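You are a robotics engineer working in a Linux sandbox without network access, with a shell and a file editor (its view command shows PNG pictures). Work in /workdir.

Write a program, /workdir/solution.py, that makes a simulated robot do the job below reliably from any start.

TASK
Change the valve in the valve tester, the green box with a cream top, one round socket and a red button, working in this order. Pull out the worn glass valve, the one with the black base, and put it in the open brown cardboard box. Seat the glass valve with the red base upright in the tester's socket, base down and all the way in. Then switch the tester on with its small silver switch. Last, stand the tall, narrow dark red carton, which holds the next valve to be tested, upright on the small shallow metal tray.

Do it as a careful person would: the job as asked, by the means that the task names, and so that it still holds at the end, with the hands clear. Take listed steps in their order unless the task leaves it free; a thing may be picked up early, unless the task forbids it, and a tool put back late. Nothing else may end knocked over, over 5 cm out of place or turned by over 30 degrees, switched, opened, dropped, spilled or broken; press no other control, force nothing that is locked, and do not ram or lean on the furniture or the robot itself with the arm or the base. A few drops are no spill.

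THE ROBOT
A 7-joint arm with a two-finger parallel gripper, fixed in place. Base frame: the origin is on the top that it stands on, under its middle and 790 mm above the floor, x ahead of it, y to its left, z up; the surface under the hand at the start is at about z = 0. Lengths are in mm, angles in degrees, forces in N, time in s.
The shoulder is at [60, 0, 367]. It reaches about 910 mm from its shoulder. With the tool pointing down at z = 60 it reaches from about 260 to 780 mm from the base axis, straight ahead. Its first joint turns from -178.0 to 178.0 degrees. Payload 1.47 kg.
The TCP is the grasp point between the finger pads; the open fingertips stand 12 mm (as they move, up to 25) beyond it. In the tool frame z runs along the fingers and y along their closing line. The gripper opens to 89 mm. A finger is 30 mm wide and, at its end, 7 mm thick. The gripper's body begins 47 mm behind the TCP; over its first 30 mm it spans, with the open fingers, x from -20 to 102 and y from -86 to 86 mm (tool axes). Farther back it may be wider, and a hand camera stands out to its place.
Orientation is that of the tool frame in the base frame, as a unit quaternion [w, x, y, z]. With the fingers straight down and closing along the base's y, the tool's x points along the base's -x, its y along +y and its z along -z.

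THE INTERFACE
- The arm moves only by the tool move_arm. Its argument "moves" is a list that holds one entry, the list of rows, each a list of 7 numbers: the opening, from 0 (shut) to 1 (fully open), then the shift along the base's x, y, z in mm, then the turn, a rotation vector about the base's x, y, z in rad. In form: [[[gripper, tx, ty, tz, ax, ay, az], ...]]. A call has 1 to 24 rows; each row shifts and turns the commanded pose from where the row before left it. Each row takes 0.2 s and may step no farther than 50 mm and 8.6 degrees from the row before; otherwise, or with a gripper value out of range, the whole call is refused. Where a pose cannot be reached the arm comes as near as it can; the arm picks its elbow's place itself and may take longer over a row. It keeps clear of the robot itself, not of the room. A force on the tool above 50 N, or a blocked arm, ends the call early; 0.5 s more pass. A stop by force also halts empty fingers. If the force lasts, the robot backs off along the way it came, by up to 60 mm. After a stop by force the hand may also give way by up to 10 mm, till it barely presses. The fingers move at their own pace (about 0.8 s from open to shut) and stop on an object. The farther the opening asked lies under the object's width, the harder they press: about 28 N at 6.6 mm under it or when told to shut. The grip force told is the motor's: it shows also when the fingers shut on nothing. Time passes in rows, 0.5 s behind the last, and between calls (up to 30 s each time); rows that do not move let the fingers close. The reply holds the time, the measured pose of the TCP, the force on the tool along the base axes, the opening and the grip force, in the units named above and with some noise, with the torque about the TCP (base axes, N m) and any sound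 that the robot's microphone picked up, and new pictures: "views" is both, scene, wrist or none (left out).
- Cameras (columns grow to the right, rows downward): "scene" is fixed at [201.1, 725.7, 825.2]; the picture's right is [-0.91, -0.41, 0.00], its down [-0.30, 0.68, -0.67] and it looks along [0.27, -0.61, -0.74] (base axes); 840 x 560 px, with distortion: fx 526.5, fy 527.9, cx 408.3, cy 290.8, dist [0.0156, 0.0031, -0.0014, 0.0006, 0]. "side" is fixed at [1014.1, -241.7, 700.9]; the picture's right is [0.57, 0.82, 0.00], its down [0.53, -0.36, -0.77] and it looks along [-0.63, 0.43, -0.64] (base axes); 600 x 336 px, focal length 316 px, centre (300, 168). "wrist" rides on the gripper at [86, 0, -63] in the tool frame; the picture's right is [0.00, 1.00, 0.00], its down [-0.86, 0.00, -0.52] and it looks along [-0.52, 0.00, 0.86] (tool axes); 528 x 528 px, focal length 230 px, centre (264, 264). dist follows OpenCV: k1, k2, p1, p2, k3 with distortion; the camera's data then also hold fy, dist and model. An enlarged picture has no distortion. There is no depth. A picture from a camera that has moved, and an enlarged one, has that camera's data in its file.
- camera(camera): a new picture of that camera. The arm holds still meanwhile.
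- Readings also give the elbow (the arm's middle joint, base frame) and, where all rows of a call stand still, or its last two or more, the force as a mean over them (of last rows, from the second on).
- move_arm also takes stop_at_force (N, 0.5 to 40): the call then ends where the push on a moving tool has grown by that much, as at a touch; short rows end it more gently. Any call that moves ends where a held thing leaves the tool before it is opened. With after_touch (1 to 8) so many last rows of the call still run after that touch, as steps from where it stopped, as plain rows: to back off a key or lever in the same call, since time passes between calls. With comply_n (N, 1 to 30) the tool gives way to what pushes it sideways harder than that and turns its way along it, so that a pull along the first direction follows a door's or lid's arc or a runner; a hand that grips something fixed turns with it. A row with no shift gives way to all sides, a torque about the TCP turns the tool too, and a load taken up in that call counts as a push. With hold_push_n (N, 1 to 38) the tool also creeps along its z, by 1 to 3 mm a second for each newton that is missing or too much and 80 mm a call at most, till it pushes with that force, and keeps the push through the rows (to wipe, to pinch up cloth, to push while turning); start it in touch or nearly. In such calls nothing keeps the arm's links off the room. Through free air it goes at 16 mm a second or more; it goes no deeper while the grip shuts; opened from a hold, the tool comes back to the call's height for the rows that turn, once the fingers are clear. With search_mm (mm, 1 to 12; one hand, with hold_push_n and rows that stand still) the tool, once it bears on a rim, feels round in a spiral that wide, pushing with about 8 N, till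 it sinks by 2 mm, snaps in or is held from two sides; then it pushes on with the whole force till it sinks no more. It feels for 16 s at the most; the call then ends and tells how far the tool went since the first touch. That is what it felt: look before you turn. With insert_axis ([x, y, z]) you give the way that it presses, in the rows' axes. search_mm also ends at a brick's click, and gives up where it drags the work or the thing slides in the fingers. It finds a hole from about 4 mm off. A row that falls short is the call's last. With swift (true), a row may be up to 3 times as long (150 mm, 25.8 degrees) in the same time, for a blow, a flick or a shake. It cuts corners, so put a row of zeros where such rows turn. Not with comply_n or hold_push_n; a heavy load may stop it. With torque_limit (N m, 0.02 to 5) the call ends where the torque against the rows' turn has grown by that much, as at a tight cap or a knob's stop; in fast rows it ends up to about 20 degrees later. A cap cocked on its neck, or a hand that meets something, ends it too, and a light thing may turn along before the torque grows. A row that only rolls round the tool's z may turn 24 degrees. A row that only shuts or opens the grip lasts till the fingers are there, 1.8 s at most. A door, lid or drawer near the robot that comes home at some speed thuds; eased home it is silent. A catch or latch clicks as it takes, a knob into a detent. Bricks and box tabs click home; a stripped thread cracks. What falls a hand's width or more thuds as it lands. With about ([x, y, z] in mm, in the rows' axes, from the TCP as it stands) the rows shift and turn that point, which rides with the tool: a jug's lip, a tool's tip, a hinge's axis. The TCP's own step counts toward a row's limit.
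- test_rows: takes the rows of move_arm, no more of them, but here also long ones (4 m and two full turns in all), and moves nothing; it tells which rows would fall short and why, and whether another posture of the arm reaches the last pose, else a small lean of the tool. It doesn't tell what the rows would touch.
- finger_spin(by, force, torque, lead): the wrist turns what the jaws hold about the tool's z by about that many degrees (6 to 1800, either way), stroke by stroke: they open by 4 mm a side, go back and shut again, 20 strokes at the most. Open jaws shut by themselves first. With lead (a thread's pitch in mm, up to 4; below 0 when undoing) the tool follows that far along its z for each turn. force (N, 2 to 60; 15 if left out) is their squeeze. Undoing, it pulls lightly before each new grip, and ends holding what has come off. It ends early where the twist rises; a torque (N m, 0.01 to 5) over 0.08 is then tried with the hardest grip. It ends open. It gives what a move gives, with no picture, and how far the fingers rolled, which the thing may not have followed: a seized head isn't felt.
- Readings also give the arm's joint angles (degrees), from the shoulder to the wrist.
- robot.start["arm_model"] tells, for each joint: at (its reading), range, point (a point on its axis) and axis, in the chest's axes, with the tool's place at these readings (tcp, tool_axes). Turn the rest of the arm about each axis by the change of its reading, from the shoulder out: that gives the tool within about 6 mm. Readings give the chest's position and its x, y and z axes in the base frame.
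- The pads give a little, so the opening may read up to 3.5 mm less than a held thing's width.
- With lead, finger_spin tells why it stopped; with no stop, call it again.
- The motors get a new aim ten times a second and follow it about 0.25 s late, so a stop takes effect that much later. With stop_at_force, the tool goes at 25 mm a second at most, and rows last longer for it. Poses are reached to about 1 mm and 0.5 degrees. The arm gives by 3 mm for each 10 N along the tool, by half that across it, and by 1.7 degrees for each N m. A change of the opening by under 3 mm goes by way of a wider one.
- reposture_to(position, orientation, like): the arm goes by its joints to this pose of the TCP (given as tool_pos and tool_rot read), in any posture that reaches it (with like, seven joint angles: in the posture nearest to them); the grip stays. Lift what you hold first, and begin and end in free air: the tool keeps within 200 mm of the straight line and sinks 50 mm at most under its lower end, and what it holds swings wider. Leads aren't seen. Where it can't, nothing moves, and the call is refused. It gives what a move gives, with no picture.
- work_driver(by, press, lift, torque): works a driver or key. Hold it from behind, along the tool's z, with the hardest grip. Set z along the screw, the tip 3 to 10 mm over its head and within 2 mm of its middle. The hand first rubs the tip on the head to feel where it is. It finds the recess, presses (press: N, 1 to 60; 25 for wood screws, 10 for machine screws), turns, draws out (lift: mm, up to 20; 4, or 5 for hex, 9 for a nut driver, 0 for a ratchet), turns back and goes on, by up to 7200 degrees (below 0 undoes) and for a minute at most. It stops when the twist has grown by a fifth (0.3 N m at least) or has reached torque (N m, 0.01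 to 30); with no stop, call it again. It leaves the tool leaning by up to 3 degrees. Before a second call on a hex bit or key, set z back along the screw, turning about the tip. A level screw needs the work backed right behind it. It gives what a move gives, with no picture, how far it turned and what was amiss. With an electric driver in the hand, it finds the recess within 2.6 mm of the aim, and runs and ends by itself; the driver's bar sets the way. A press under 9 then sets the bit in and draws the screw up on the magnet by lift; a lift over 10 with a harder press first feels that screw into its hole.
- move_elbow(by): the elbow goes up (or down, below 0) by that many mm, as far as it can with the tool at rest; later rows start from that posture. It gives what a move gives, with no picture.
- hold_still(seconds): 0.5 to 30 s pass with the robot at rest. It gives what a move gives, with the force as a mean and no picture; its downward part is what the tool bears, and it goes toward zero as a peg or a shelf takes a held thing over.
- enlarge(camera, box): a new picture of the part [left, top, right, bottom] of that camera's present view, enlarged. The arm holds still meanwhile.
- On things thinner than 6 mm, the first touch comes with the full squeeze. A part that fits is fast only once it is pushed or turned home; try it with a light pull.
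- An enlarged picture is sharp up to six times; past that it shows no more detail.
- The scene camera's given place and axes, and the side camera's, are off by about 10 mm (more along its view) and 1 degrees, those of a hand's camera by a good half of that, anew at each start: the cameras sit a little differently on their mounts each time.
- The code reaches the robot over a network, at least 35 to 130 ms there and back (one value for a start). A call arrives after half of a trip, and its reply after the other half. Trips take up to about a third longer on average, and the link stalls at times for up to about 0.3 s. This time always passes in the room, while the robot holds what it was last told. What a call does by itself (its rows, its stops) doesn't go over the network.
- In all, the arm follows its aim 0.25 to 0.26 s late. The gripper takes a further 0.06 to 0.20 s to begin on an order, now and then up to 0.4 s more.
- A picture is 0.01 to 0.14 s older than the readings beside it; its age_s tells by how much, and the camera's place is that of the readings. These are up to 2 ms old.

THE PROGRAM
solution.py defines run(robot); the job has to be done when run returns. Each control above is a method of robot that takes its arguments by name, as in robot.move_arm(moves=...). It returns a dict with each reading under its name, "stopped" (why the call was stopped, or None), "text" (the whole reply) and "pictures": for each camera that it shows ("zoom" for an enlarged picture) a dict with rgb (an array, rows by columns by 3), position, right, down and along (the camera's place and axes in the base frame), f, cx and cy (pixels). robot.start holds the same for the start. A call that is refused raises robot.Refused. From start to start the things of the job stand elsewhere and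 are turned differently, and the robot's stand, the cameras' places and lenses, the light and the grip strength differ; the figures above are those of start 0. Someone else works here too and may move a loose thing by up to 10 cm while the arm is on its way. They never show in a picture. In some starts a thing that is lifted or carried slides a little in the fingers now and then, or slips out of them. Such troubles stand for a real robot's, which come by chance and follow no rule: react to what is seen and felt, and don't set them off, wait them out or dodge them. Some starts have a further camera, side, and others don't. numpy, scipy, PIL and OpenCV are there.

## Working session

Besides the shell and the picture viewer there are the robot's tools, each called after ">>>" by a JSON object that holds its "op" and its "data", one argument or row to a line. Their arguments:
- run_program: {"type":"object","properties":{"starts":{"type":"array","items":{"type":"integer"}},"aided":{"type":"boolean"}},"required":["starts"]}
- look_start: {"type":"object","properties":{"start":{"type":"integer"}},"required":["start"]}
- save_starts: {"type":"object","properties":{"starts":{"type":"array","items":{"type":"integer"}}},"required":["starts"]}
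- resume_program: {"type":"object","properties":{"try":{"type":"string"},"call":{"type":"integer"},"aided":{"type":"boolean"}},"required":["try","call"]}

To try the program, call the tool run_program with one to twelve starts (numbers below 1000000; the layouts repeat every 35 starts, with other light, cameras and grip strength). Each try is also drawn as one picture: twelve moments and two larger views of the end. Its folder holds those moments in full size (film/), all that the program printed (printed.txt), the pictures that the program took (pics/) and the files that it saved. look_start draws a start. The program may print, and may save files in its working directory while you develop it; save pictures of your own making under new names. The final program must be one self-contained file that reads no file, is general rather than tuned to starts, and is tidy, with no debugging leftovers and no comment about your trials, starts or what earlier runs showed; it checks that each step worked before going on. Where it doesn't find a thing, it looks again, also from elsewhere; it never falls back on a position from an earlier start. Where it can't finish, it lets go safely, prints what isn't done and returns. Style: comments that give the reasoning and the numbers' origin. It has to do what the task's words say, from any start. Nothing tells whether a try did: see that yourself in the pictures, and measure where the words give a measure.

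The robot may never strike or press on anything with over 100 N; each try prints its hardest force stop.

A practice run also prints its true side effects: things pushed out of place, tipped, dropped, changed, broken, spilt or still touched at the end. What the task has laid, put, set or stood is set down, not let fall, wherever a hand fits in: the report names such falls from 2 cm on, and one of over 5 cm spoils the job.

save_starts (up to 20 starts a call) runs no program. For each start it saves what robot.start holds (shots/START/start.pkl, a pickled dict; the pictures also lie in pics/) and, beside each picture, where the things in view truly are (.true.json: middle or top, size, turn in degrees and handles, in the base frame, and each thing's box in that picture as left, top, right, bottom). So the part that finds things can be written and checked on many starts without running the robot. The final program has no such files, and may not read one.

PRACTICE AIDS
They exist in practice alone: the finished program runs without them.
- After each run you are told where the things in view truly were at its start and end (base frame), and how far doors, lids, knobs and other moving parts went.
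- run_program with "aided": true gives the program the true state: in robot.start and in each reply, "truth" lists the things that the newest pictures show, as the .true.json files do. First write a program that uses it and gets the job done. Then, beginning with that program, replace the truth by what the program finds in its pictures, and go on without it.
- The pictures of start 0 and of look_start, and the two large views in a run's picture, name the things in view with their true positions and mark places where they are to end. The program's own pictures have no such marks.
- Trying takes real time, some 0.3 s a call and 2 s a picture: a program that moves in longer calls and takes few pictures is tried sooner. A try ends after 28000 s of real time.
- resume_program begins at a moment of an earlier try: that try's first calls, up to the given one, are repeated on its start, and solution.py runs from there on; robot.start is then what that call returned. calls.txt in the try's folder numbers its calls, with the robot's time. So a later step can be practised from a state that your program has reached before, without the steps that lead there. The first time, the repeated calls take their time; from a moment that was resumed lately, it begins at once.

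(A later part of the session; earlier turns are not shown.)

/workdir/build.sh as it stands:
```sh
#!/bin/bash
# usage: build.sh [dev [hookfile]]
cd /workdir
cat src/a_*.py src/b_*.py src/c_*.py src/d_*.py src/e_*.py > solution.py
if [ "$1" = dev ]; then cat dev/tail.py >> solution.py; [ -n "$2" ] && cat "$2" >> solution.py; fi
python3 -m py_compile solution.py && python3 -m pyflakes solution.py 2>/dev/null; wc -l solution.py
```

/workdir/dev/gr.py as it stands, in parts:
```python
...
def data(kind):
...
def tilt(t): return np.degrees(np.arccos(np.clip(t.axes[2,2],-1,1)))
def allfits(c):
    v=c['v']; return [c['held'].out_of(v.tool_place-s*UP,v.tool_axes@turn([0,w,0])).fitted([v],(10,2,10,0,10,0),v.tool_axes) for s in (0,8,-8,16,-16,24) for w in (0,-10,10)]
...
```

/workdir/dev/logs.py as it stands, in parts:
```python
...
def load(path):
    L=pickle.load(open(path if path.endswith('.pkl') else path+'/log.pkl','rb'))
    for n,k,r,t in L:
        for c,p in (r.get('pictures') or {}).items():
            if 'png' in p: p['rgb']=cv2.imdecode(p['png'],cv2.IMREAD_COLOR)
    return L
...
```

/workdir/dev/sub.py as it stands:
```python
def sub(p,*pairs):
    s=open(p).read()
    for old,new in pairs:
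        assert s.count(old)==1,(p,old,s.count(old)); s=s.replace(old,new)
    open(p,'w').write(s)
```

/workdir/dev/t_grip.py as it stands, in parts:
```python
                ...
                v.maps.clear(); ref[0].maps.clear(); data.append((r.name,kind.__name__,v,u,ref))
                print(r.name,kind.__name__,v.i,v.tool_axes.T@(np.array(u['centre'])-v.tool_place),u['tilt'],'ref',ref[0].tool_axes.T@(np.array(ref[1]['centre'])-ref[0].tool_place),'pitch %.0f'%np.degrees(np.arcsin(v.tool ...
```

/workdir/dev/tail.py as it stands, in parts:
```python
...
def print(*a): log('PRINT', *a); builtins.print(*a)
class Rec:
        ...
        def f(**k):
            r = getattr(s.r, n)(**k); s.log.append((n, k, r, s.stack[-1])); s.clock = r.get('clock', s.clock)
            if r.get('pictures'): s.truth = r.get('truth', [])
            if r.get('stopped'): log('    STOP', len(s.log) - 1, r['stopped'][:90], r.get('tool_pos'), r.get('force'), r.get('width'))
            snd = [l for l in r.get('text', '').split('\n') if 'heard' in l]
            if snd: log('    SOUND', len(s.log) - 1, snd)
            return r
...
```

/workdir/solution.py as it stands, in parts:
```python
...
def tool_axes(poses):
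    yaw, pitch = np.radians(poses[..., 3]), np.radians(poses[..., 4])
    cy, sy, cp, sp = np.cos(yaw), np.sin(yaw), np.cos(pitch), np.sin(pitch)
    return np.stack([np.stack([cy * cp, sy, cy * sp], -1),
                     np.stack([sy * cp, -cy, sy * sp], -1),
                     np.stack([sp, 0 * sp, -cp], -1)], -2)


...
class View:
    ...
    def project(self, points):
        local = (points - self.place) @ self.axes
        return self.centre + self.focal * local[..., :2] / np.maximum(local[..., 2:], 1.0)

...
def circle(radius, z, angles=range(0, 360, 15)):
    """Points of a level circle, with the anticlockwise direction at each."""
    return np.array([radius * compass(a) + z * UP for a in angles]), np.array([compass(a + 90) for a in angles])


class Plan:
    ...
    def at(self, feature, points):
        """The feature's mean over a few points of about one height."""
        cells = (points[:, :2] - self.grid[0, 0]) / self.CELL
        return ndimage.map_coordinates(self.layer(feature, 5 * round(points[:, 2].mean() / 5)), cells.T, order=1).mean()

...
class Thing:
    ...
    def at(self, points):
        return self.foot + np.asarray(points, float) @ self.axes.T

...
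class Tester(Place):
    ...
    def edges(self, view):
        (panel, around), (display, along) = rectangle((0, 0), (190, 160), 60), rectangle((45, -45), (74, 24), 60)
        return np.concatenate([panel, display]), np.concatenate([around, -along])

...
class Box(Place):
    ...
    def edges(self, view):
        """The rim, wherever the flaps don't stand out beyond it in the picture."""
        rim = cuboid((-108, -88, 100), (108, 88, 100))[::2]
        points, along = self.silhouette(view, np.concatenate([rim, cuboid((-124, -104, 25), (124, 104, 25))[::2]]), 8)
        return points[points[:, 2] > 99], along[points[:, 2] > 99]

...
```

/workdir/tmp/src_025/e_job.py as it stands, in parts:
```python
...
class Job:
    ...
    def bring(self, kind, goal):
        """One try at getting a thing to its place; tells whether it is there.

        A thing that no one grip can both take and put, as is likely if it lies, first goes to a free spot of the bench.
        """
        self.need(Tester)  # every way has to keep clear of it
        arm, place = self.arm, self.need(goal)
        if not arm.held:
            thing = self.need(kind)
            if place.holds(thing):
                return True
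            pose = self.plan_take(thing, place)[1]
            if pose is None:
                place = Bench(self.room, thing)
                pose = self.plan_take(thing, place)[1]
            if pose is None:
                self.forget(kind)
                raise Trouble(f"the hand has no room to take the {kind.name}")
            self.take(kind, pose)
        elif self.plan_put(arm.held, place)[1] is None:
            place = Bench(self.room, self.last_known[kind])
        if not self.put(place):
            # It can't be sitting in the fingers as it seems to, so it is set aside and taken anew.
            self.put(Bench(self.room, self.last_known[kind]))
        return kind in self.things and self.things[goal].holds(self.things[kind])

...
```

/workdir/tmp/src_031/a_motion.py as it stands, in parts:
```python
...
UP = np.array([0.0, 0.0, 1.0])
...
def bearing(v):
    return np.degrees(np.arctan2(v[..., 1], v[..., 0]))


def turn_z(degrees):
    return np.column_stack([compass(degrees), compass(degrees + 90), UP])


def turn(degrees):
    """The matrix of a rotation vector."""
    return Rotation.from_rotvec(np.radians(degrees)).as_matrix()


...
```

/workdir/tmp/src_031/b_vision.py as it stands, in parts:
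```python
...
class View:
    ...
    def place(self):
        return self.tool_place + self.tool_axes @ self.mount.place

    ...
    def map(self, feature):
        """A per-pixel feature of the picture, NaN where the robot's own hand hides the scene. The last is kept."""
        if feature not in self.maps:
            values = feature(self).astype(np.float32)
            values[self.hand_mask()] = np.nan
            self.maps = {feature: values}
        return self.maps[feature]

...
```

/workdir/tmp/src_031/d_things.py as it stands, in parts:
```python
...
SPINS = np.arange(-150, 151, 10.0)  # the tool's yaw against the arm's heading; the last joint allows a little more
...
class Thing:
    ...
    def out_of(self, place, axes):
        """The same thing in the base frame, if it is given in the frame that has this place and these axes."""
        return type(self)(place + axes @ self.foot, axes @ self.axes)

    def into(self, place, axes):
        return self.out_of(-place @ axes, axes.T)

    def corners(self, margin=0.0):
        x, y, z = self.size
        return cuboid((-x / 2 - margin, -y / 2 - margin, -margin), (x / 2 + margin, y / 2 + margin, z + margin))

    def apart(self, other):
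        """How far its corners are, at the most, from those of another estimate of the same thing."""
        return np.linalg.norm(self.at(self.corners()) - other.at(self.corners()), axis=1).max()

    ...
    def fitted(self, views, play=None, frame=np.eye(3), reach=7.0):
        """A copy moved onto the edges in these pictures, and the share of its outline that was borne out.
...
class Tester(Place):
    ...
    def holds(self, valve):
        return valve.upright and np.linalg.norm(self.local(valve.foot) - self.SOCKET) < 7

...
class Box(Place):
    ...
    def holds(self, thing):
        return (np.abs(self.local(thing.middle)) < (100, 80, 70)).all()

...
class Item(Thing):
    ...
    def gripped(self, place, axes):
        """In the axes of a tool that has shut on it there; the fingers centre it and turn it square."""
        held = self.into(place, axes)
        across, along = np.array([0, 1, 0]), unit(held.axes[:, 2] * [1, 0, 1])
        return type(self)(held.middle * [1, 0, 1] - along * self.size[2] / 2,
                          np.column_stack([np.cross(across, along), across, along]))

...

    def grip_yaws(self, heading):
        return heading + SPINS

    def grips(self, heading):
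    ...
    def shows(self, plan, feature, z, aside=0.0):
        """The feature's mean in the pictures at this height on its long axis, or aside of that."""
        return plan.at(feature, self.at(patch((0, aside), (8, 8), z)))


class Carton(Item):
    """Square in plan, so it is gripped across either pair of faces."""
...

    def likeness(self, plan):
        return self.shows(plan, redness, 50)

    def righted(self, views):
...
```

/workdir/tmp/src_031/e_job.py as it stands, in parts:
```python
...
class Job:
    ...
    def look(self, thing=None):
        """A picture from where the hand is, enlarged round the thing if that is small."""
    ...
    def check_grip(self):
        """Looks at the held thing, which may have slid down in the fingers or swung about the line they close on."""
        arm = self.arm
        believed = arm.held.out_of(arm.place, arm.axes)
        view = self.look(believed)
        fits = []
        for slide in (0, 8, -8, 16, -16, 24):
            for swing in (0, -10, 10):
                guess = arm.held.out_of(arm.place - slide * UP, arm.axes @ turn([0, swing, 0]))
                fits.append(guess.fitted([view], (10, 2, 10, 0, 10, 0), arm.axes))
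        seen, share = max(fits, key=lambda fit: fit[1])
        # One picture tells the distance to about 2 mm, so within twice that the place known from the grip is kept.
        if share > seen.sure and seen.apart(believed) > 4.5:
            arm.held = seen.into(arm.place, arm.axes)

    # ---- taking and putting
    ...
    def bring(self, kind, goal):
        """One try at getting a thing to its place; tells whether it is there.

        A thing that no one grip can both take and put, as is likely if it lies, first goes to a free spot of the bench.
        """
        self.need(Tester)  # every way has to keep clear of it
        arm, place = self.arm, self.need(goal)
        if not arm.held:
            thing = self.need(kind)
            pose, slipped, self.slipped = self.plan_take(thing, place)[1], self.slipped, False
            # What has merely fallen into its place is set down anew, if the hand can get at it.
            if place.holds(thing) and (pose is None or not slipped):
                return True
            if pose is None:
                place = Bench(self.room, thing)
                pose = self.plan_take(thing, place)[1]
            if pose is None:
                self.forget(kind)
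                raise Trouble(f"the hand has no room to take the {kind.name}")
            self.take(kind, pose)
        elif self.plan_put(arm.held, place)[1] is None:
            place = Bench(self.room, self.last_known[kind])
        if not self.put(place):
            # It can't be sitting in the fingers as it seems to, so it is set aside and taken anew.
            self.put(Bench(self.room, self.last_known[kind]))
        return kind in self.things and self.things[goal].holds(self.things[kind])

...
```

View /workdir/tmp/gr_show.png

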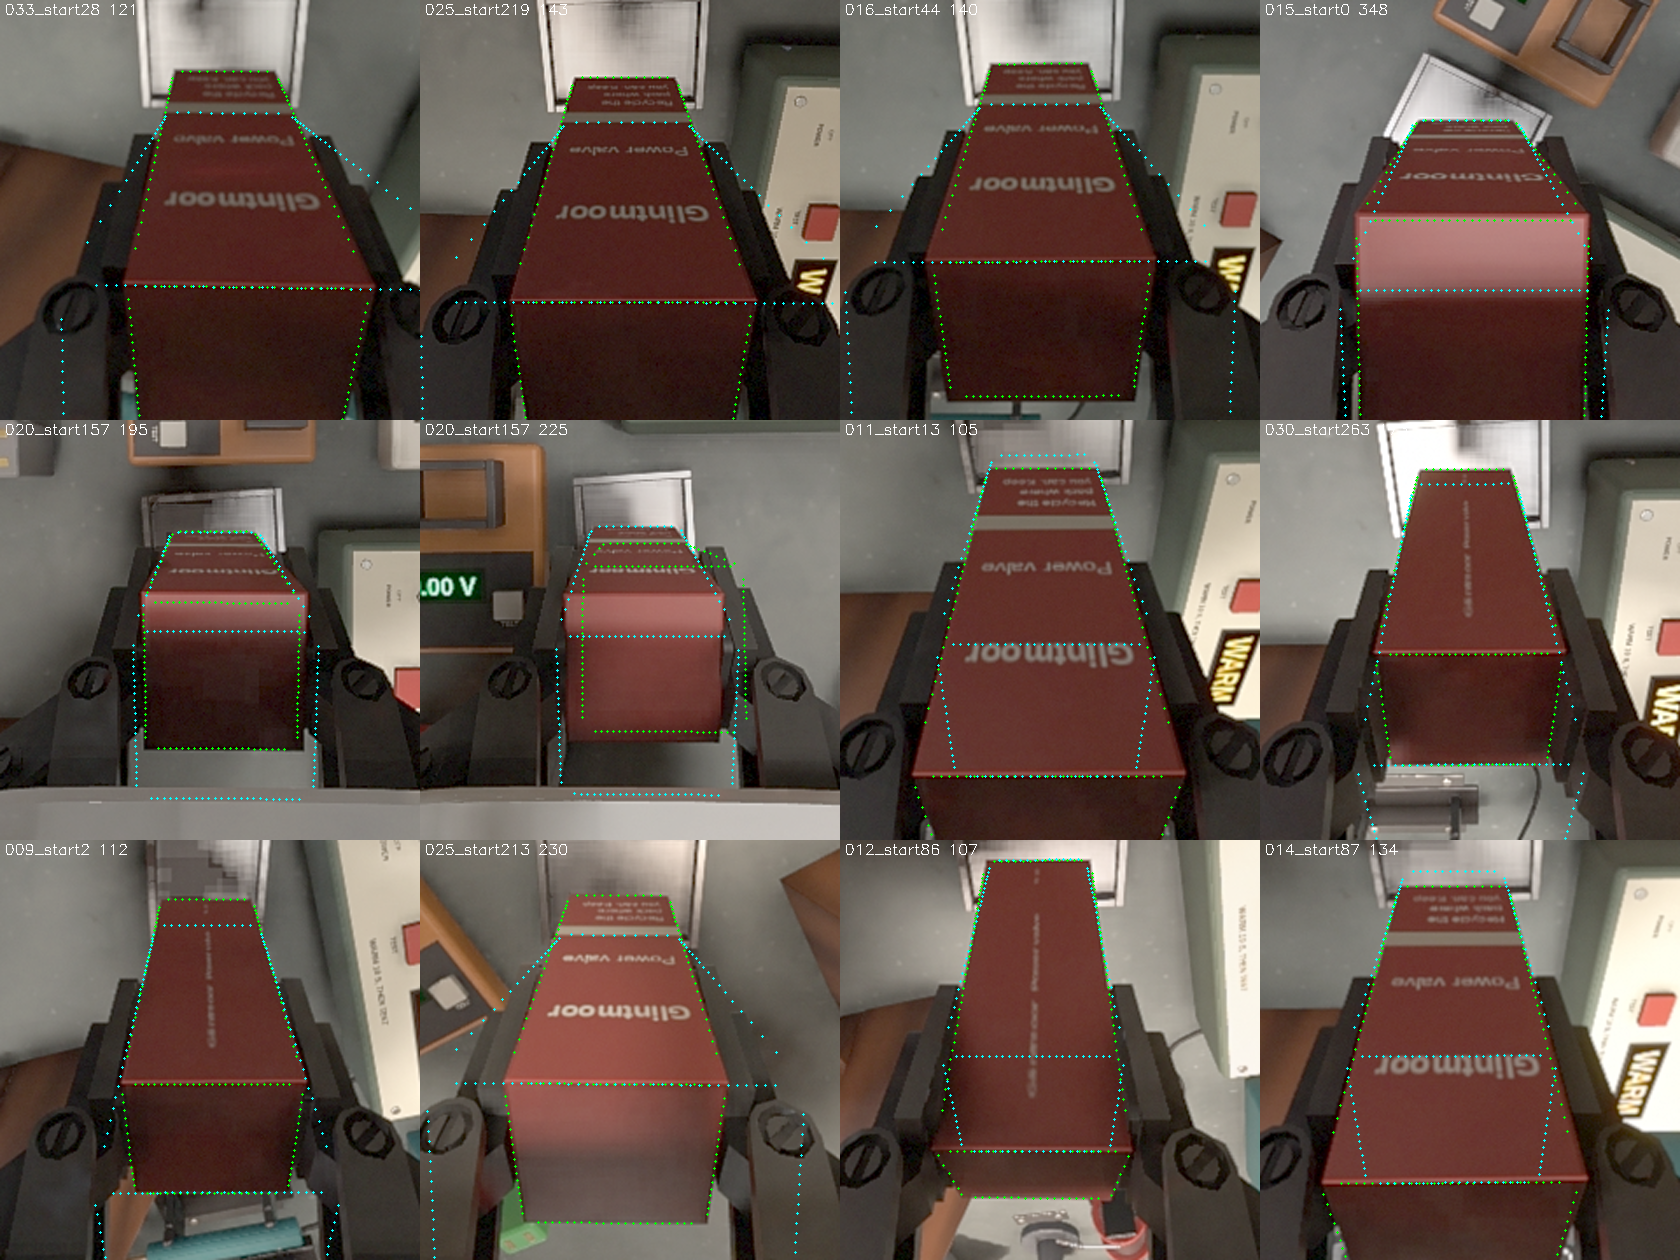

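```bash
cd /workdir/dev; cat > gr2.py <<'E'
from gr import *
kind={'c':Carton,'v':RedValve}[sys.argv[1]]
D=data(kind); res=[]
for c in D:
    v=c['v']; b=c['held'].out_of(v.tool_place,v.tool_axes); row={}
    for mode in ('A','B'):
        if mode=='B': v.hidden=v.hidden[:1]
        v.maps.clear(); fits=allfits(c); v.maps.clear()
        row[mode]=np.array([(s,np.linalg.norm(f.middle-c['c']),f.apart(b),abs(tilt(f)-c['u']['tilt']),(f.middle-b.middle)[2]) for f,s in fits])
    res.append((c['name'],c['i'],np.linalg.norm(b.middle-c['c']),c['u']['tilt'],row))
pickle.dump(res,open(f'../tmp/gr2_{sys.argv[1]}.pkl','wb'))
E
(timeout 560 python3 gr2.py c & timeout 560 python3 gr2.py v; wait)
cat > gr3.py <<'E'
import pickle,numpy as np,sys
for k in 'cv':
    res=pickle.load(open(f'../tmp/gr2_{k}.pkl','rb')); print('==',k)
    for mode in 'AB':
      for pen in (0,1/400,1/200,1/100):
        bad=[]; mar=[]
        for n,i,e0,t,row in res:
            a=row[mode]; m=a[:,0]-pen*a[:,2]; b=a[m.argmax()]
            e=b[1] if b[0]>.45 and b[2]>4.5 else e0
            if e>5.5: bad.append('%s/%d:%.0f(%.0f)'%(n[:3]+n[9:],i,e,e0))
            if (a[:,1]<4).any(): mar.append(m[a[:,1]<4].max()-m[a[:,1]>6].max(initial=0))
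        print(mode,'%.4f'%pen,'margins',np.round(np.sort(mar)[:12],2),len(mar),'\n    ',' '.join(bad))
E
python3 gr3.py
```

```text
== c
A 0.0000 margins [-0.25 -0.19 -0.18 -0.17 -0.05 -0.05  0.01  0.03  0.05  0.05  0.05  0.06] 78 
     0150/342:12(2) 0150/348:8(2) 017105/136:10(10) 01711/153:9(16) 01948/135:8(15) 020157/195:10(3) 020157/210:30(8) 020157/215:10(7) 020157/220:11(8) 020157/225:12(8) 020157/230:33(7) 025219/143:30(1)
A 0.0025 margins [-0.23 -0.21 -0.19 -0.17 -0.01  0.05  0.07  0.08  0.09  0.11  0.11  0.13] 78 
     0150/342:12(2) 0150/348:8(2) 017105/136:10(10) 01711/153:9(16) 01948/135:8(15) 020157/195:10(3) 020157/210:28(8) 020157/215:10(7) 020157/220:11(8) 020157/225:12(8) 020157/230:33(7)
A 0.0050 margins [-0.24 -0.21 -0.19 -0.18  0.03  0.05  0.11  0.11  0.12  0.15  0.15  0.16] 78 
     0150/348:8(2) 017105/136:10(10) 01711/153:9(16) 01948/135:8(15) 020157/195:10(3) 020157/210:6(8) 020157/215:10(7) 020157/220:11(8) 020157/225:12(8) 020157/230:11(7)
A 0.0100 margins [-0.3  -0.2  -0.18 -0.18 -0.01  0.06  0.11  0.11  0.11  0.15  0.18  0.19] 78 
     0150/348:8(2) 017105/136:10(10) 01711/153:9(16) 01948/135:8(15) 020157/195:10(3) 020157/210:6(8) 020157/215:10(7) 020157/220:11(8) 020157/225:12(8) 020157/230:11(7) 030263/173:18(24)
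B 0.0000 margins [-0.07 -0.06 -0.05 -0.04 -0.01  0.01  0.02  0.04  0.07  0.07  0.07  0.07] 84 
     0150/348:6(2) 017105/136:10(10) 01711/153:9(16) 01948/135:8(15) 020150/140:19(19) 020157/220:9(8) 020157/230:10(7)
B 0.0025 margins [-0.16 -0.11 -0.11 -0.05  0.    0.04  0.04  0.07  0.08  0.09  0.1   0.11] 84 
     0150/348:6(2) 017105/136:10(10) 01711/153:9(16) 01948/135:8(15) 020150/140:19(19) 020157/220:9(8)
B 0.0050 margins [-0.28 -0.17 -0.14 -0.04  0.02  0.07  0.08  0.08  0.09  0.1   0.12  0.14] 84 
     017105/136:10(10) 01711/153:9(16) 01948/135:8(15) 020150/140:19(19) 020157/220:9(8)
B 0.0100 margins [-0.51 -0.22 -0.19 -0.01  0.04  0.04  0.09  0.1   0.11  0.15  0.17  0.19] 84 
     017105/136:10(10) 01711/153:9(16) 01948/135:12(15) 020150/140:19(19) 020157/220:9(8)
== v
A 0.0000 margins [0.22 0.24 0.25 0.26 0.28 0.29 0.29 0.3  0.3  0.32 0.32 0.32] 85 
     
A 0.0025 margins [0.28 0.3  0.31 0.34 0.34 0.34 0.35 0.36 0.37 0.37 0.38 0.38] 85 
     
A 0.0050 margins [0.22 0.35 0.35 0.39 0.4  0.4  0.4  0.4  0.41 0.41 0.41 0.42] 85 
     
A 0.0100 margins [0.1  0.28 0.39 0.44 0.46 0.47 0.47 0.47 0.48 0.48 0.49 0.51] 85 
     
B 0.0000 margins [0.17 0.2  0.2  0.23 0.24 0.25 0.25 0.25 0.25 0.25 0.27 0.28] 85 
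     
B 0.0025 margins [0.21 0.24 0.28 0.28 0.3  0.31 0.31 0.31 0.32 0.32 0.32 0.32] 85 
     
B 0.0050 margins [0.17 0.26 0.31 0.33 0.34 0.35 0.36 0.36 0.37 0.37 0.38 0.39] 85 
     
B 0.0100 margins [0.09 0.16 0.39 0.4  0.41 0.43 0.45 0.47 0.47 0.47 0.47 0.47] 85 
     
```

```bash
cd /workdir; diff -r src tmp/src_031 && echo "src unchanged"; md5sum solution.py tmp/final_031.py; cp tmp/final_031.py solution.py; cd dev; cat > gr_show2.py <<'E'
from gr import *
D=data(Carton); ims=[]
res=pickle.load(open('../tmp/gr2_c.pkl','rb')); order=[]
for n,i,e0,t,row in res:
    a=row['B']; m=a[:,0]-a[:,2]/200
    order.append((m[a[:,1]<4].max(initial=0)-m[a[:,1]>6].max(initial=0),n,i))
order.sort()
for mar,n,i in order[:12]:
    c=[c for c in D if (c['name'],c['i'])==(n,i)][0]; v=c['v']; v.hidden=v.hidden[:1]; fits=allfits(c); b0=c['held'].out_of(v.tool_place,v.tool_axes)
    e=np.array([np.linalg.norm(f.middle-c['c']) for f,_ in fits]); s=np.array([x for _,x in fits]); m=s-np.array([f.apart(b0) for f,_ in fits])/200
    kg=np.argmax(np.where(e<4,m,-e)); kb=np.argmax(np.where(e>6,m,-1)); g=fits[kg][0]; b=fits[kb][0]
    print(n,i,'margin %.2f'%mar,'pitch %.0f'%np.degrees(np.arcsin(v.tool_axes[2,0])),'ref pitch %.0f'%np.degrees(np.arcsin(c['raxes'][2,0])),'believed off',b0.middle-c['c'],'t%.0f'%tilt(b0),'true t',c['u']['tilt'],'| good %.2f e%.0f t%.0f | bad %.2f e%.0f t%.0f'%(s[kg],e[kg],tilt(g),s[kb],e[kb],tilt(b)))
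    im=np.uint8(255*(v.rgb[...,::-1]/255.)**0.55); im=cv2.resize(im[200:480,130:410],None,fx=1.4,fy=1.4,interpolation=cv2.INTER_CUBIC)
    for t,col in ((g,(0,255,0)),(b,(255,255,0))):
        for p in (v.project(t.at(t.edges(v)[0]))-[130,200]+.5)*1.4: cv2.circle(im,(int(p[0]),int(p[1])),1,col,-1)
    cv2.putText(im,f'{n} {i}',(4,14),0,.5,(255,255,255)); ims.append(im)
cv2.imwrite('../tmp/gr_show2.png',np.vstack([np.hstack(ims[k:k+4]) for k in (0,4,8)]))
E
python3 gr_show2.py
```

```text
src unchanged
73592e410f545bab1a9949c3480e5db5  solution.py
3763a51b1e7ca32925665f77ea5c3736  tmp/final_031.py
017_start11 153 margin -0.49 pitch -43 ref pitch -0 believed off [-5.4 11.9 10.1] t42 true t 180 | good 0.08 e4 t2 | bad 0.63 e9 t19
020_start150 140 margin -0.28 pitch -30 ref pitch 10 believed off [ -8.3   8.4 -14.7] t40 true t 4 | good 0.33 e4 t4 | bad 0.38 e14 t37
019_start48 135 margin -0.17 pitch -42 ref pitch 0 believed off [9.8 7.  9.1] t42 true t 0 | good 0.56 e2 t4 | bad 0.61 e8 t14
017_start105 136 margin -0.14 pitch -30 ref pitch 10 believed off [-6.7  6.5 -1.7] t40 true t 0 | good 0.18 e4 t10 | bad 0.25 e11 t27
020_start157 220 margin -0.04 pitch 28 ref pitch 28 believed off [-1.1  0.9  7.6] t1 true t 3 | good 0.61 e0 t3 | bad 0.68 e9 t4
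020_start157 230 margin 0.02 pitch 29 ref pitch 28 believed off [-1.   1.1  6.7] t1 true t 4 | good 0.63 e1 t3 | bad 0.64 e10 t4
015_start13 137 margin 0.07 pitch -42 ref pitch 0 believed off [ 8.9  6.1 19.4] t42 true t 0 | good 0.56 e4 t15 | bad 0.54 e9 t4
015_start0 348 margin 0.08 pitch 30 ref pitch 28 believed off [ 0.1 -0.1  2. ] t2 true t 2 | good 0.54 e0 t3 | bad 0.53 e17 t5
020_start157 203 margin 0.08 pitch 24 ref pitch 28 believed off [ 0.2 -0.9  3.1] t4 true t 4 | good 0.63 e2 t2 | bad 0.56 e6 t6
020_start157 225 margin 0.09 pitch 28 ref pitch 28 believed off [-1.5  0.6  7.6] t1 true t 3 | good 0.66 e2 t6 | bad 0.60 e10 t5
020_start157 215 margin 0.10 pitch 31 ref pitch 28 believed off [-0.8  1.4  6.9] t3 true t 6 | good 0.64 e1 t6 | bad 0.53 e7 t11
020_start157 195 margin 0.12 pitch 28 ref pitch 28 believed off [-0.6 -0.6  3.1] t0 true t 0 | good 0.53 e1 t2 | bad 0.46 e15 t3
```

View /workdir/tmp/gr_show2.png

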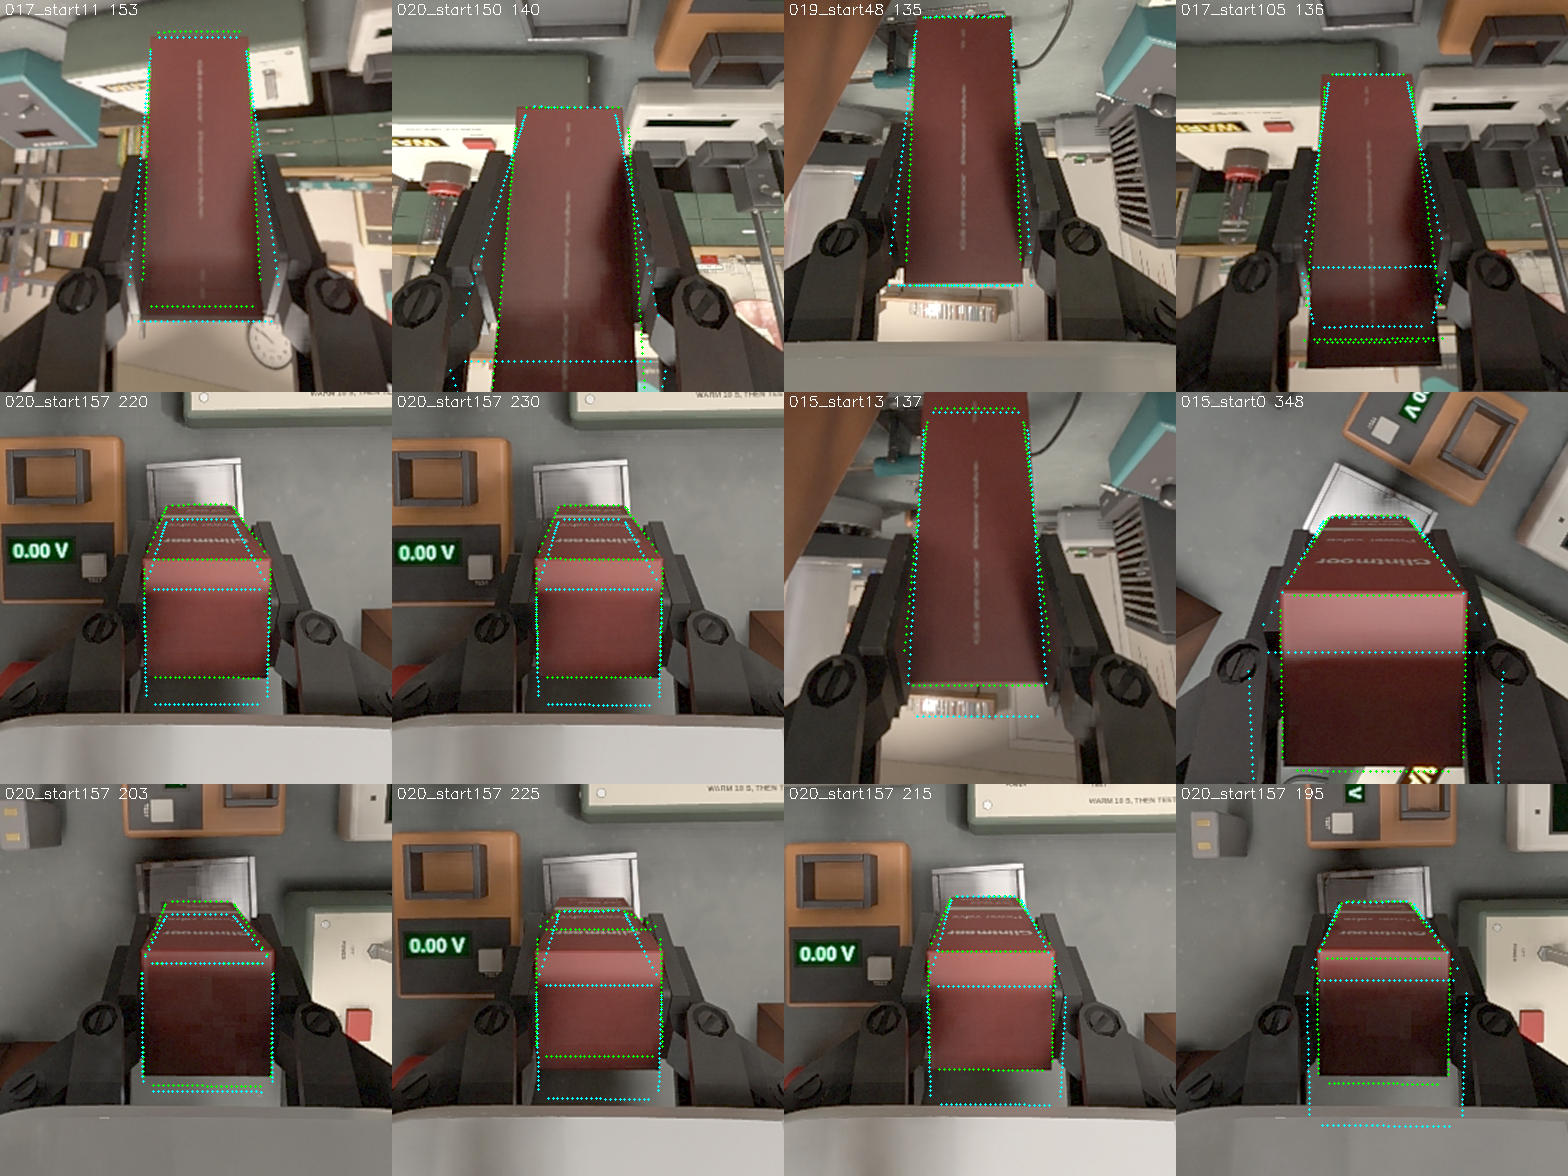

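```bash
cd /workdir/dev; cat > gr4.py <<'E'
from gr import *
part=int(sys.argv[1]); D=data(Carton)[part::2]; res=[]; rng=np.random.default_rng(part)
def iou(t,v):
    m=np.zeros(v.rgb.shape[:2],np.uint8); cv2.fillConvexPoly(m,cv2.convexHull(np.int32(np.rint(v.project(t.at(t.corners()))))),1)
    return m
for c in D:
    v=c['v']; held=c['held']; b=held.out_of(v.tool_place,v.tool_axes)
    if tilt(b)>30:
        y=v.tool_axes[:,1]; t=Carton(c['c']-47.5*UP,turn_z(bearing(y))); held=t.gripped(v.tool_place,v.tool_axes)
    hid=v.hidden
    for pert in (0,1):
        h=held
        if pert:
            # the belief lies above the truth and is swung about the TCP
            h=held.out_of(v.tool_place+rng.uniform(6,20)*UP,v.tool_axes@turn([0,rng.uniform(-10,10),0])).into(v.tool_place,v.tool_axes)
        c['held']=h; b=h.out_of(v.tool_place,v.tool_axes); row={}
        for mode in ('A','B'):
            v.hidden=hid if mode=='A' else hid[:1]; v.maps.clear(); fits=allfits(c)
            v.hidden=hid[:1]; v.maps.clear(); red=v.map(redness); ok=np.isfinite(red); red=np.nan_to_num(red)
            masks=[iou(f,v)&ok for f,_ in fits]
            row[mode]=np.array([(s,np.linalg.norm(f.middle-c['c']),f.apart(b),abs(tilt(f)-c['u']['tilt']),(f.middle-b.middle)[2],(m*(2*red-1)).sum(),m.sum()) for (f,s),m in zip(fits,masks)])
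            v.maps.clear()
        res.append((c['name'],c['i'],np.linalg.norm(b.middle-c['c']),pert,row))
pickle.dump(res,open(f'../tmp/gr4_{part}.pkl','wb'))
E
(timeout 570 python3 gr4.py 0 & timeout 570 python3 gr4.py 1; wait)
cat > gr5.py <<'E'
import pickle,numpy as np,sys
res=sum((pickle.load(open(f'../tmp/gr4_{k}.pkl','rb')) for k in (0,1)),[])
for mode,pen,w in (('A',0,0),('A',1/200,0),('B',0,0),('B',1/400,0),('B',1/200,0),('B',1/100,0),('B',0,1),('B',1/400,1),('B',1/200,1),('B',1/400,2),('B',1/400,4)):
    print(mode,'%.4f'%pen,w)
    for pert in (0,1):
        bad=[]; mar=[]
        for n,i,e0,p,row in res:
            if p!=pert: continue
            a=row[mode]; m=a[:,0]-pen*a[:,2]+w*a[:,5]/np.abs(a[:,5]).max(); b=a[m.argmax()]
            e=b[1] if b[0]>.45 and b[2]>4.5 else e0
            if e>6: bad.append('%s/%d:%.0f(%.0f)'%(n[:3]+n[9:],i,e,e0))
            if (a[:,1]<4).any(): mar.append(m[a[:,1]<4].max()-m[a[:,1]>6].max(initial=0))
        print('   ',pert,'margins',np.round(np.sort(mar)[:8],2),len(mar),'bad',len(bad),' '.join(bad[:9]))
E
python3 gr5.py
```

```text
A 0.0000 0
    0 margins [-0.25 -0.19 -0.17 -0.14 -0.05 -0.05  0.01  0.03] 79 bad 9 0150/342:12(2) 020157/195:10(3) 020157/210:30(8) 020157/220:11(8) 020157/230:33(7) 0150/348:8(2) 020157/215:10(7) 020157/225:12(8) 025219/143:30(1)
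    1 margins [-0.32 -0.25 -0.25 -0.22 -0.17 -0.16 -0.09 -0.08] 81 bad 16 01479/126:31(16) 0150/342:20(18) 017105/136:15(15) 020150/140:19(19) 020157/195:10(22) 020157/210:29(19) 020157/220:11(20) 020157/230:33(17) 025213/230:12(18)
A 0.0050 0
    0 margins [-0.21 -0.19 -0.18 -0.08  0.03  0.05  0.11  0.11] 79 bad 7 020157/195:10(3) 020157/210:6(8) 020157/220:11(8) 020157/230:11(7) 0150/348:8(2) 020157/215:10(7) 020157/225:12(8)
    1 margins [-0.29 -0.27 -0.24 -0.23 -0.21 -0.1  -0.09 -0.08] 81 bad 14 01479/126:31(16) 0150/342:20(18) 017105/136:15(15) 020150/140:19(19) 020157/195:10(22) 020157/210:29(19) 020157/220:11(20) 020157/230:33(17) 0150/348:8(11)
B 0.0000 0
    0 margins [-0.06 -0.01  0.01  0.04  0.07  0.07  0.07  0.07] 85 bad 2 020157/220:9(8) 020157/230:10(7)
    1 margins [-0.15 -0.05 -0.04 -0.03 -0.02 -0.01  0.    0.01] 84 bad 7 01239/112:37(19) 0150/342:32(18) 017105/136:15(15) 020157/195:12(22) 020157/230:10(17) 02011/151:37(14) 024184/172:36(11)
B 0.0025 0
    0 margins [-0.05  0.    0.04  0.07  0.08  0.09  0.1   0.11] 85 bad 1 020157/220:9(8)
    1 margins [-0.16 -0.06 -0.05 -0.03 -0.01  0.    0.01  0.01] 84 bad 5 01239/112:37(19) 0150/342:32(18) 017105/136:15(15) 020157/195:12(22) 020157/230:10(17)
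B 0.0050 0
    0 margins [-0.04  0.02  0.08  0.08  0.09  0.1   0.12  0.14] 85 bad 1 020157/220:9(8)
    1 margins [-0.16 -0.08 -0.07 -0.03 -0.03 -0.01  0.    0.03] 84 bad 6 01239/112:37(19) 0150/342:32(18) 017105/136:15(15) 020157/195:12(22) 020157/230:10(17) 020157/215:19(17)
B 0.0100 0
    0 margins [-0.01  0.04  0.09  0.1   0.11  0.15  0.17  0.19] 85 bad 1 020157/220:9(8)
    1 margins [-0.17 -0.16 -0.09 -0.08 -0.05 -0.04 -0.03 -0.01] 84 bad 8 01239/112:37(19) 0150/342:23(18) 017105/136:15(15) 020157/195:22(22) 020157/230:10(17) 01111/112:37(23) 020157/215:19(17) 020157/225:30(26)
B 0.0000 1
    0 margins [0.05 0.1  0.11 0.15 0.17 0.19 0.22 0.22] 85 bad 0 
    1 margins [-0.06  0.07  0.12  0.14  0.16  0.19  0.22  0.22] 84 bad 3 017105/136:15(15) 020157/195:22(22) 020157/230:10(17)
B 0.0025 1
    0 margins [0.06 0.11 0.12 0.17 0.18 0.21 0.23 0.25] 85 bad 0 
    1 margins [-0.06  0.05  0.12  0.14  0.17  0.17  0.2   0.2 ] 84 bad 3 017105/136:15(15) 020157/195:22(22) 020157/230:10(17)
B 0.0050 1
    0 margins [0.08 0.11 0.13 0.18 0.2  0.22 0.23 0.27] 85 bad 0 
    1 margins [-0.07  0.04  0.12  0.12  0.16  0.18  0.19  0.2 ] 84 bad 3 017105/136:15(15) 020157/195:22(22) 020157/230:10(17)
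B 0.0025 2
    0 margins [0.14 0.17 0.22 0.23 0.25 0.26 0.29 0.35] 85 bad 0 
    1 margins [0.03 0.16 0.18 0.23 0.27 0.29 0.3  0.34] 84 bad 2 017105/136:15(15) 020157/195:22(22)
B 0.0025 4
    0 margins [0.22 0.25 0.27 0.3  0.37 0.4  0.47 0.53] 85 bad 0 
    1 margins [0.23 0.25 0.33 0.36 0.45 0.48 0.52 0.54] 84 bad 2 017105/136:15(15) 020157/195:22(22)
```

```bash
cd /workdir/dev; sed -e 's/part=int(sys.argv\[1\]); D=data(Carton)\[part::2\]/part=int(sys.argv[1]); D=data(RedValve)[part::2]/' -e 's/t.at(t.corners())/t.at(np.concatenate([circle(15.5,z)[0] for z in (0,21)]))/' -e 's/if tilt(b)>30:/if tilt(b)>30: continue\n    if False:/' -e 's/gr4_{part}/gr4v_{part}/' gr4.py > gr4v.py; (timeout 570 python3 gr4v.py 0 & timeout 570 python3 gr4v.py 1; wait)
cat > gr6.py <<'E'
import pickle,numpy as np,sys
for tag in ('gr4','gr4v'):
  res=sum((pickle.load(open(f'../tmp/{tag}_{k}.pkl','rb')) for k in (0,1)),[]); print('==',tag,'area',np.percentile([r[4]['B'][0,6] for r in res],[0,50,100]))
  rules={'A share':('A',lambda a:a[:,0]),'B share':('B',lambda a:a[:,0]),'B fill':('B',lambda a:np.where(a[:,0]>.45,a[:,5],-1e9)),'B prod':('B',lambda a:a[:,0]*a[:,5]),'B sum5000':('B',lambda a:a[:,0]+a[:,5]/5000),'B sum3000':('B',lambda a:a[:,0]+a[:,5]/3000),'B sum4':('B',lambda a:a[:,0]+4*a[:,5]/np.abs(a[:,5]).max())}
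  for name,(mode,f) in rules.items():
    for pert in (0,1):
        bad=[]; E=[]; T=[]; ch=0
        for n,i,e0,p,row in res:
            if p!=pert: continue
            a=row[mode]; b=a[f(a).argmax()]; use=b[0]>.45 and b[2]>4.5; ch+=use
            e=b[1] if use else e0; E.append(e)
            if use: T.append(b[3])
            if e>6: bad.append('%s/%d:%.0f(%.0f)'%(n[:3]+n[9:],i,e,e0))
        print('%-10s'%name,pert,'changed',ch,'err 50/90/100',np.round(np.percentile(E,[50,90,100]),1),'tilt',np.round(np.percentile(T,[50,90,100]),1),'bad',len(bad),' '.join(bad[:5]))
E
python3 gr6.py
```

```text
== gr4 area [ 9734.  20757.5 39176. ]
A share    0 changed 24 err 50/90/100 [ 1.4  6.3 33. ] tilt [ 0.7  5.4 18.9] bad 9 0150/342:12(2) 020157/195:10(3) 020157/210:30(8) 020157/220:11(8) 020157/230:33(7)
A share    1 changed 83 err 50/90/100 [ 1.4 17.7 34.2] tilt [  0.4   3.9 178. ] bad 16 01479/126:31(16) 0150/342:20(18) 017105/136:15(15) 020150/140:19(19) 020157/195:10(22)
B share    0 changed 21 err 50/90/100 [1.4 3.1 9.5] tilt [0.5 2.6 7.6] bad 2 020157/220:9(8) 020157/230:10(7)
B share    1 changed 84 err 50/90/100 [ 1.   5.2 37. ] tilt [  0.4   2.6 177.5] bad 7 01239/112:37(19) 0150/342:32(18) 017105/136:15(15) 020157/195:12(22) 020157/230:10(17)
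B fill     0 changed 20 err 50/90/100 [1.3 2.6 3.8] tilt [0.3 1.  3.1] bad 0 
B fill     1 changed 84 err 50/90/100 [ 0.8  1.7 15.4] tilt [  0.4   1.  177.7] bad 2 017105/136:15(15) 020157/195:12(22)
B prod     0 changed 21 err 50/90/100 [1.3 2.6 5.7] tilt [0.5 2.5 7.6] bad 0 
B prod     1 changed 84 err 50/90/100 [ 0.9  1.9 15.4] tilt [  0.4   1.3 177.5] bad 3 017105/136:15(15) 020157/195:12(22) 020157/230:10(17)
B sum5000  0 changed 20 err 50/90/100 [1.3 2.6 4.1] tilt [0.4 1.4 3.6] bad 0 
B sum5000  1 changed 83 err 50/90/100 [ 0.9  1.8 22.2] tilt [  0.4   1.  177.5] bad 2 017105/136:15(15) 020157/195:22(22)
B sum3000  0 changed 20 err 50/90/100 [1.3 2.6 4.1] tilt [0.4 1.7 3.6] bad 0 
B sum3000  1 changed 83 err 50/90/100 [ 0.9  1.8 22.2] tilt [  0.4   1.  177.5] bad 2 017105/136:15(15) 020157/195:22(22)
B sum4     0 changed 19 err 50/90/100 [1.3 2.8 4.1] tilt [0.4 1.  3.6] bad 0 
B sum4     1 changed 83 err 50/90/100 [ 0.9  1.7 22.2] tilt [  0.3   0.9 177.5] bad 2 017105/136:15(15) 020157/195:22(22)
== gr4v area [28481. 54500. 69942.]
A share    0 changed 5 err 50/90/100 [1.5 2.6 4.1] tilt [0.5 0.6 0.7] bad 0 
A share    1 changed 83 err 50/90/100 [1.  1.9 2.1] tilt [0.4 0.8 1.3] bad 0 
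B share    0 changed 5 err 50/90/100 [1.5 2.6 4.1] tilt [0.5 0.7 0.8] bad 0 
B share    1 changed 83 err 50/90/100 [1.  1.9 2.2] tilt [0.4 0.8 1.3] bad 0 
B fill     0 changed 43 err 50/90/100 [ 2.6 33.9 42.5] tilt [ 7.4 34.7 56.6] bad 21 00914/72:40(2) 0111/68:7(1) 01113/68:39(1) 0115/78:8(4) 01251/78:39(1)
B fill     1 changed 83 err 50/90/100 [  2.3  38.4 118.1] tilt [ 1.7 33.7 59.5] bad 24 01113/68:9(14) 01251/78:39(17) 01313/70:38(17) 01487/97:39(9) 01511/77:15(14)
B prod     0 changed 15 err 50/90/100 [ 1.6  8.9 39.6] tilt [23.5 49.9 56.6] bad 9 00914/72:40(2) 01236/72:11(2) 01513/76:34(1) 016108/88:34(3) 016115/70:10(3)
B prod     1 changed 36 err 50/90/100 [11.4 31.4 88.2] tilt [ 5.1 33.  59.5] bad 59 00914/72:8(8) 0096/71:18(18) 0111/68:15(15) 01113/68:14(14) 01239/75:15(15)
B sum5000  0 changed 14 err 50/90/100 [ 1.5  4.7 39.6] tilt [19.8 49.9 56.6] bad 8 00914/72:40(2) 01236/72:11(2) 01251/71:39(2) 01513/76:34(1) 016108/88:34(3)
B sum5000  1 changed 62 err 50/90/100 [  1.9  27.8 118.1] tilt [ 0.6 31.7 59.5] bad 35 0096/71:18(18) 0111/68:15(15) 01113/68:9(14) 01239/75:15(15) 01251/78:39(17)
B sum3000  0 changed 16 err 50/90/100 [ 1.5  7.5 39.6] tilt [14.2 49.9 56.6] bad 9 00914/72:40(2) 0115/78:8(4) 01236/72:11(2) 01251/71:39(2) 01513/76:34(1)
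B sum3000  1 changed 59 err 50/90/100 [  5.6  36.2 118.1] tilt [ 0.6 35.5 59.5] bad 40 0096/71:18(18) 0111/68:15(15) 01113/68:9(14) 01239/75:15(15) 01251/78:39(17)
B sum4     0 changed 11 err 50/90/100 [ 1.5  4.  39.6] tilt [21.5 50.  56.6] bad 7 00914/72:40(2) 01236/72:11(2) 01251/71:39(2) 01513/76:34(1) 016108/88:34(3)
B sum4     1 changed 70 err 50/90/100 [  1.4  15.3 118.1] tilt [ 0.5 14.4 59.5] bad 20 0096/71:18(18) 01239/75:15(15) 0139/101:20(20) 01476/87:15(15) 01487/97:39(9)
```

```bash
cd /workdir; cat dev/sub.py; python3 - <<'E'
import sys; sys.path.insert(0,'dev')
from sub import sub
sub('src/e_job.py',
('''        view = self.look(believed)
        fits = []
''','''        view = self.look(believed)
        view.hidden = view.hidden[:1]  # the fingers are beside it, so only the gripper's body can hide any of it
        fits = []
'''),
('''                fits.append(guess.fitted([view], (10, 2, 10, 0, 10, 0), arm.axes))
        seen, share = max(fits, key=lambda fit: fit[1])
        # One picture tells the distance to about 2 mm, so within twice that the place known from the grip is kept.
        if share > seen.sure and seen.apart(believed) > 4.5:
''','''                fits.append(guess.fitted([view], (10, 2, 10, 0, 10, 0), arm.axes))
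        fits = [(fit, fit.merit(view, share)) for fit, share in fits if share > fit.sure]
        seen, _ = max(fits, key=lambda fit: fit[1], default=(believed, 0))
        # One picture tells the distance to about 2 mm, so within twice that the place known from the grip is kept.
        if seen.apart(believed) > 4.5:
'''),
('''            if place.holds(thing) and (pose is None or not slipped):
                return True
''','''            if place.holds(thing):
                if pose is None or not slipped:
                    return True
                thing.vouched = True  # a wall of the box may hide it from the single look before the grip
'''))
sub('src/d_things.py',
('''    def grip_yaws(self, heading):
        return heading + SPINS
''','''    def merit(self, view, share):
        """Ranks rival fits to one picture of it in the fingers, given the share of the outline that is borne out."""
        return share

    def grip_yaws(self, heading):
        return heading + SPINS
'''),
('''    def likeness(self, plan):
        return self.shows(plan, redness, 50)
''','''    def merit(self, view, share):
        """Its white band or a shadow on it can pass for an edge, but only its true outline is just filled with red."""
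        outline = cv2.convexHull(np.rint(view.project(self.at(self.corners()))).astype(np.int32))
        inside = cv2.fillConvexPoly(np.zeros(view.rgb.shape[:2], np.uint8), outline, 1)
        return np.nansum(inside * (2 * view.map(redness) - 1))

    def likeness(self, plan):
        return self.shows(plan, redness, 50)
'''))
E
diff -r tmp/src_031 src; awk 'length>120' src/*.py; cat dev/hook_drop.py; sed -n '/PRINT/,$p' runs/030_start222/trace.txt | head -24 | cut -c1-170
```

```text
def sub(p,*pairs):
    s=open(p).read()
    for old,new in pairs:
        assert s.count(old)==1,(p,old,s.count(old)); s=s.replace(old,new)
    open(p,'w').write(s)
diff -r tmp/src_031/d_things.py src/d_things.py
331a332,335
>     def merit(self, view, share):
>         """Ranks rival fits to one picture of it in the fingers, given the share of the outline that is borne out."""
>         return share
> 
421a426,431
> 
>     def merit(self, view, share):
>         """Its white band or a shadow on it can pass for an edge, but only its true outline is just filled with red."""
>         outline = cv2.convexHull(np.rint(view.project(self.at(self.corners()))).astype(np.int32))
>         inside = cv2.fillConvexPoly(np.zeros(view.rgb.shape[:2], np.uint8), outline, 1)
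>         return np.nansum(inside * (2 * view.map(redness) - 1))
diff -r tmp/src_031/e_job.py src/e_job.py
205a206
>         view.hidden = view.hidden[:1]  # the fingers are beside it, so only the gripper's body can hide any of it
211c212,213
<         seen, share = max(fits, key=lambda fit: fit[1])
---
>         fits = [(fit, fit.merit(view, share)) for fit, share in fits if share > fit.sure]
>         seen, _ = max(fits, key=lambda fit: fit[1], default=(believed, 0))
213c215
<         if share > seen.sure and seen.apart(believed) > 4.5:
---
>         if seen.apart(believed) > 4.5:
328,329c330,333
<             if place.holds(thing) and (pose is None or not slipped):
<                 return True
---
>             if place.holds(thing):
>                 if pose is None or not slipped:
>                     return True
>                 thing.vouched = True  # a wall of the box may hide it from the single look before the grip
def HOOK(rb):
    import zlib
    rng=np.random.default_rng(zlib.crc32(np.asarray(rb.start['pictures']['wrist']['rgb']).tobytes())+SALT)
    which=(KINDS[rng.integers(len(KINDS))],rng.choice([0,0,rng.uniform(0,1)]),rng.choice([-1,1])*rng.uniform(10,28))
    log('HOOK',which); put=Job.put; done=[]
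    def put2(self,place):
        arm=self.arm
        if type(arm.held) is which[0] and not done:
            done.append(1); pose=raised(self.plan_put(arm.held,place)[1],place.hover)
            P=between([arm.pose]+self.room.route(arm.pose,pose,self.spheres()),30,7); P=list(P[:int(which[1]*len(P))])
            p=(P[-1] if P else arm.pose).copy(); p[4]+=which[2]
            if self.room.clearance(p[None],self.spheres())[0]<5: p[4]-=2*which[2]
            if self.room.clearance(p[None],self.spheres())[0]<5: p[4]+=which[2]
            arm.follow(P+[p]); arm.opening=60; h=arm.held; arm.held=None; arm.send([[0]*6]); arm.held=h; arm.grip(0)
        return put(self,place)
    Job.put=put2
SALT=3; KINDS=[Carton,RedValve,RedValve,WornValve]
PRINT Trying again: the valve with the black base slipped out of the fingers
[49-50 t131 c0.0] back_off() -> None 
[61-60 t146 c0.9] recognise(WornValve, Plan) -> None 
[67-66 t162 c0.2] recognise(WornValve, Plan) -> None 
[77-76 t179 c0.8] recognise(WornValve, Plan) -> None 
[87-86 t198 c0.7] recognise(WornValve, Plan) -> None 
[93-92 t219 c0.2] recognise(WornValve, Plan) -> None 
[103-102 t236 c0.2] recognise(WornValve, Plan) -> None 
      fit 0.57 WornValve[418.8 414.    6. ] y0 t0 err[-0.2  0.  -0.5] tt0
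[113-112 t258 c1.7] recognise(WornValve, Plan) -> WornValve[418.8 414.    6. ] y0 t0 err[-0.2  0.  -0.5] tt0 
[113-112 t258 c0.8] plan_take(WornValve[418.8 414.    6. ] y0 t0, Box[391.6 466.3   0. ] y51 t0) -> (19.60, [418.8 414.   59.  -40.9  10. ]) 
      fit 0.20 WornValve[420.4 413.5   6. ] y0 t0 err[ 1.4 -0.5 -0.5] tt0
[117-118 t277 c0.2] confirm(WornValve) -> ! 
[113-118 t277 c0.2] take(WornValve, [418.8 414.   59.  -40.9  10. ]) -> ! 
PRINT Trying again: the valve with the black base is no longer where it was
[119-119 t278 c0.0] back_off() -> None 
      fit 0.62 WornValve[418.4 414.1   6. ] y0 t0 err[-0.6  0.1 -0.5] tt0
      fit 0.30 WornValve[426.9 437.3  21.5] y0 t90 err[ -5.2 -15.  -25.5] tt0
[133-132 t299 c2.3] recognise(WornValve, Plan) -> WornValve[418.4 414.1   6. ] y0 t0 err[-0.6  0.1 -0.5] tt0 
[133-132 t299 c1.6] plan_take(WornValve[418.4 414.1   6. ] y0 t0, Box[391.6 466.3   0. ] y51 t0) -> (24.33, [418.4 414.1  59.  139.1 -10. ]) 
[133-132 t299 c0.2] plan_take(RedValve[364.  206.1   0. ] y0 t0, Tester[735.6 -13.8   0. ] y-135 t0) -> (5.10, [364.  206.1  53.   24.1  10. ]) 
      fit 0.93 RedValve[364.1 206.2   0. ] y0 t0 err[-0.9 -0.8 -0.5] tt0
[134-135 t313 c0.1] confirm(RedValve) -> [0.1 0.1 0. ] 
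      fit 0.98 RedValve[363.8 206.    0. ] y0 t0 err[-1.2 -1.  -0.5] tt0
```

```bash
cd /workdir; ./build.sh dev
```

```text
1758 solution.py
```

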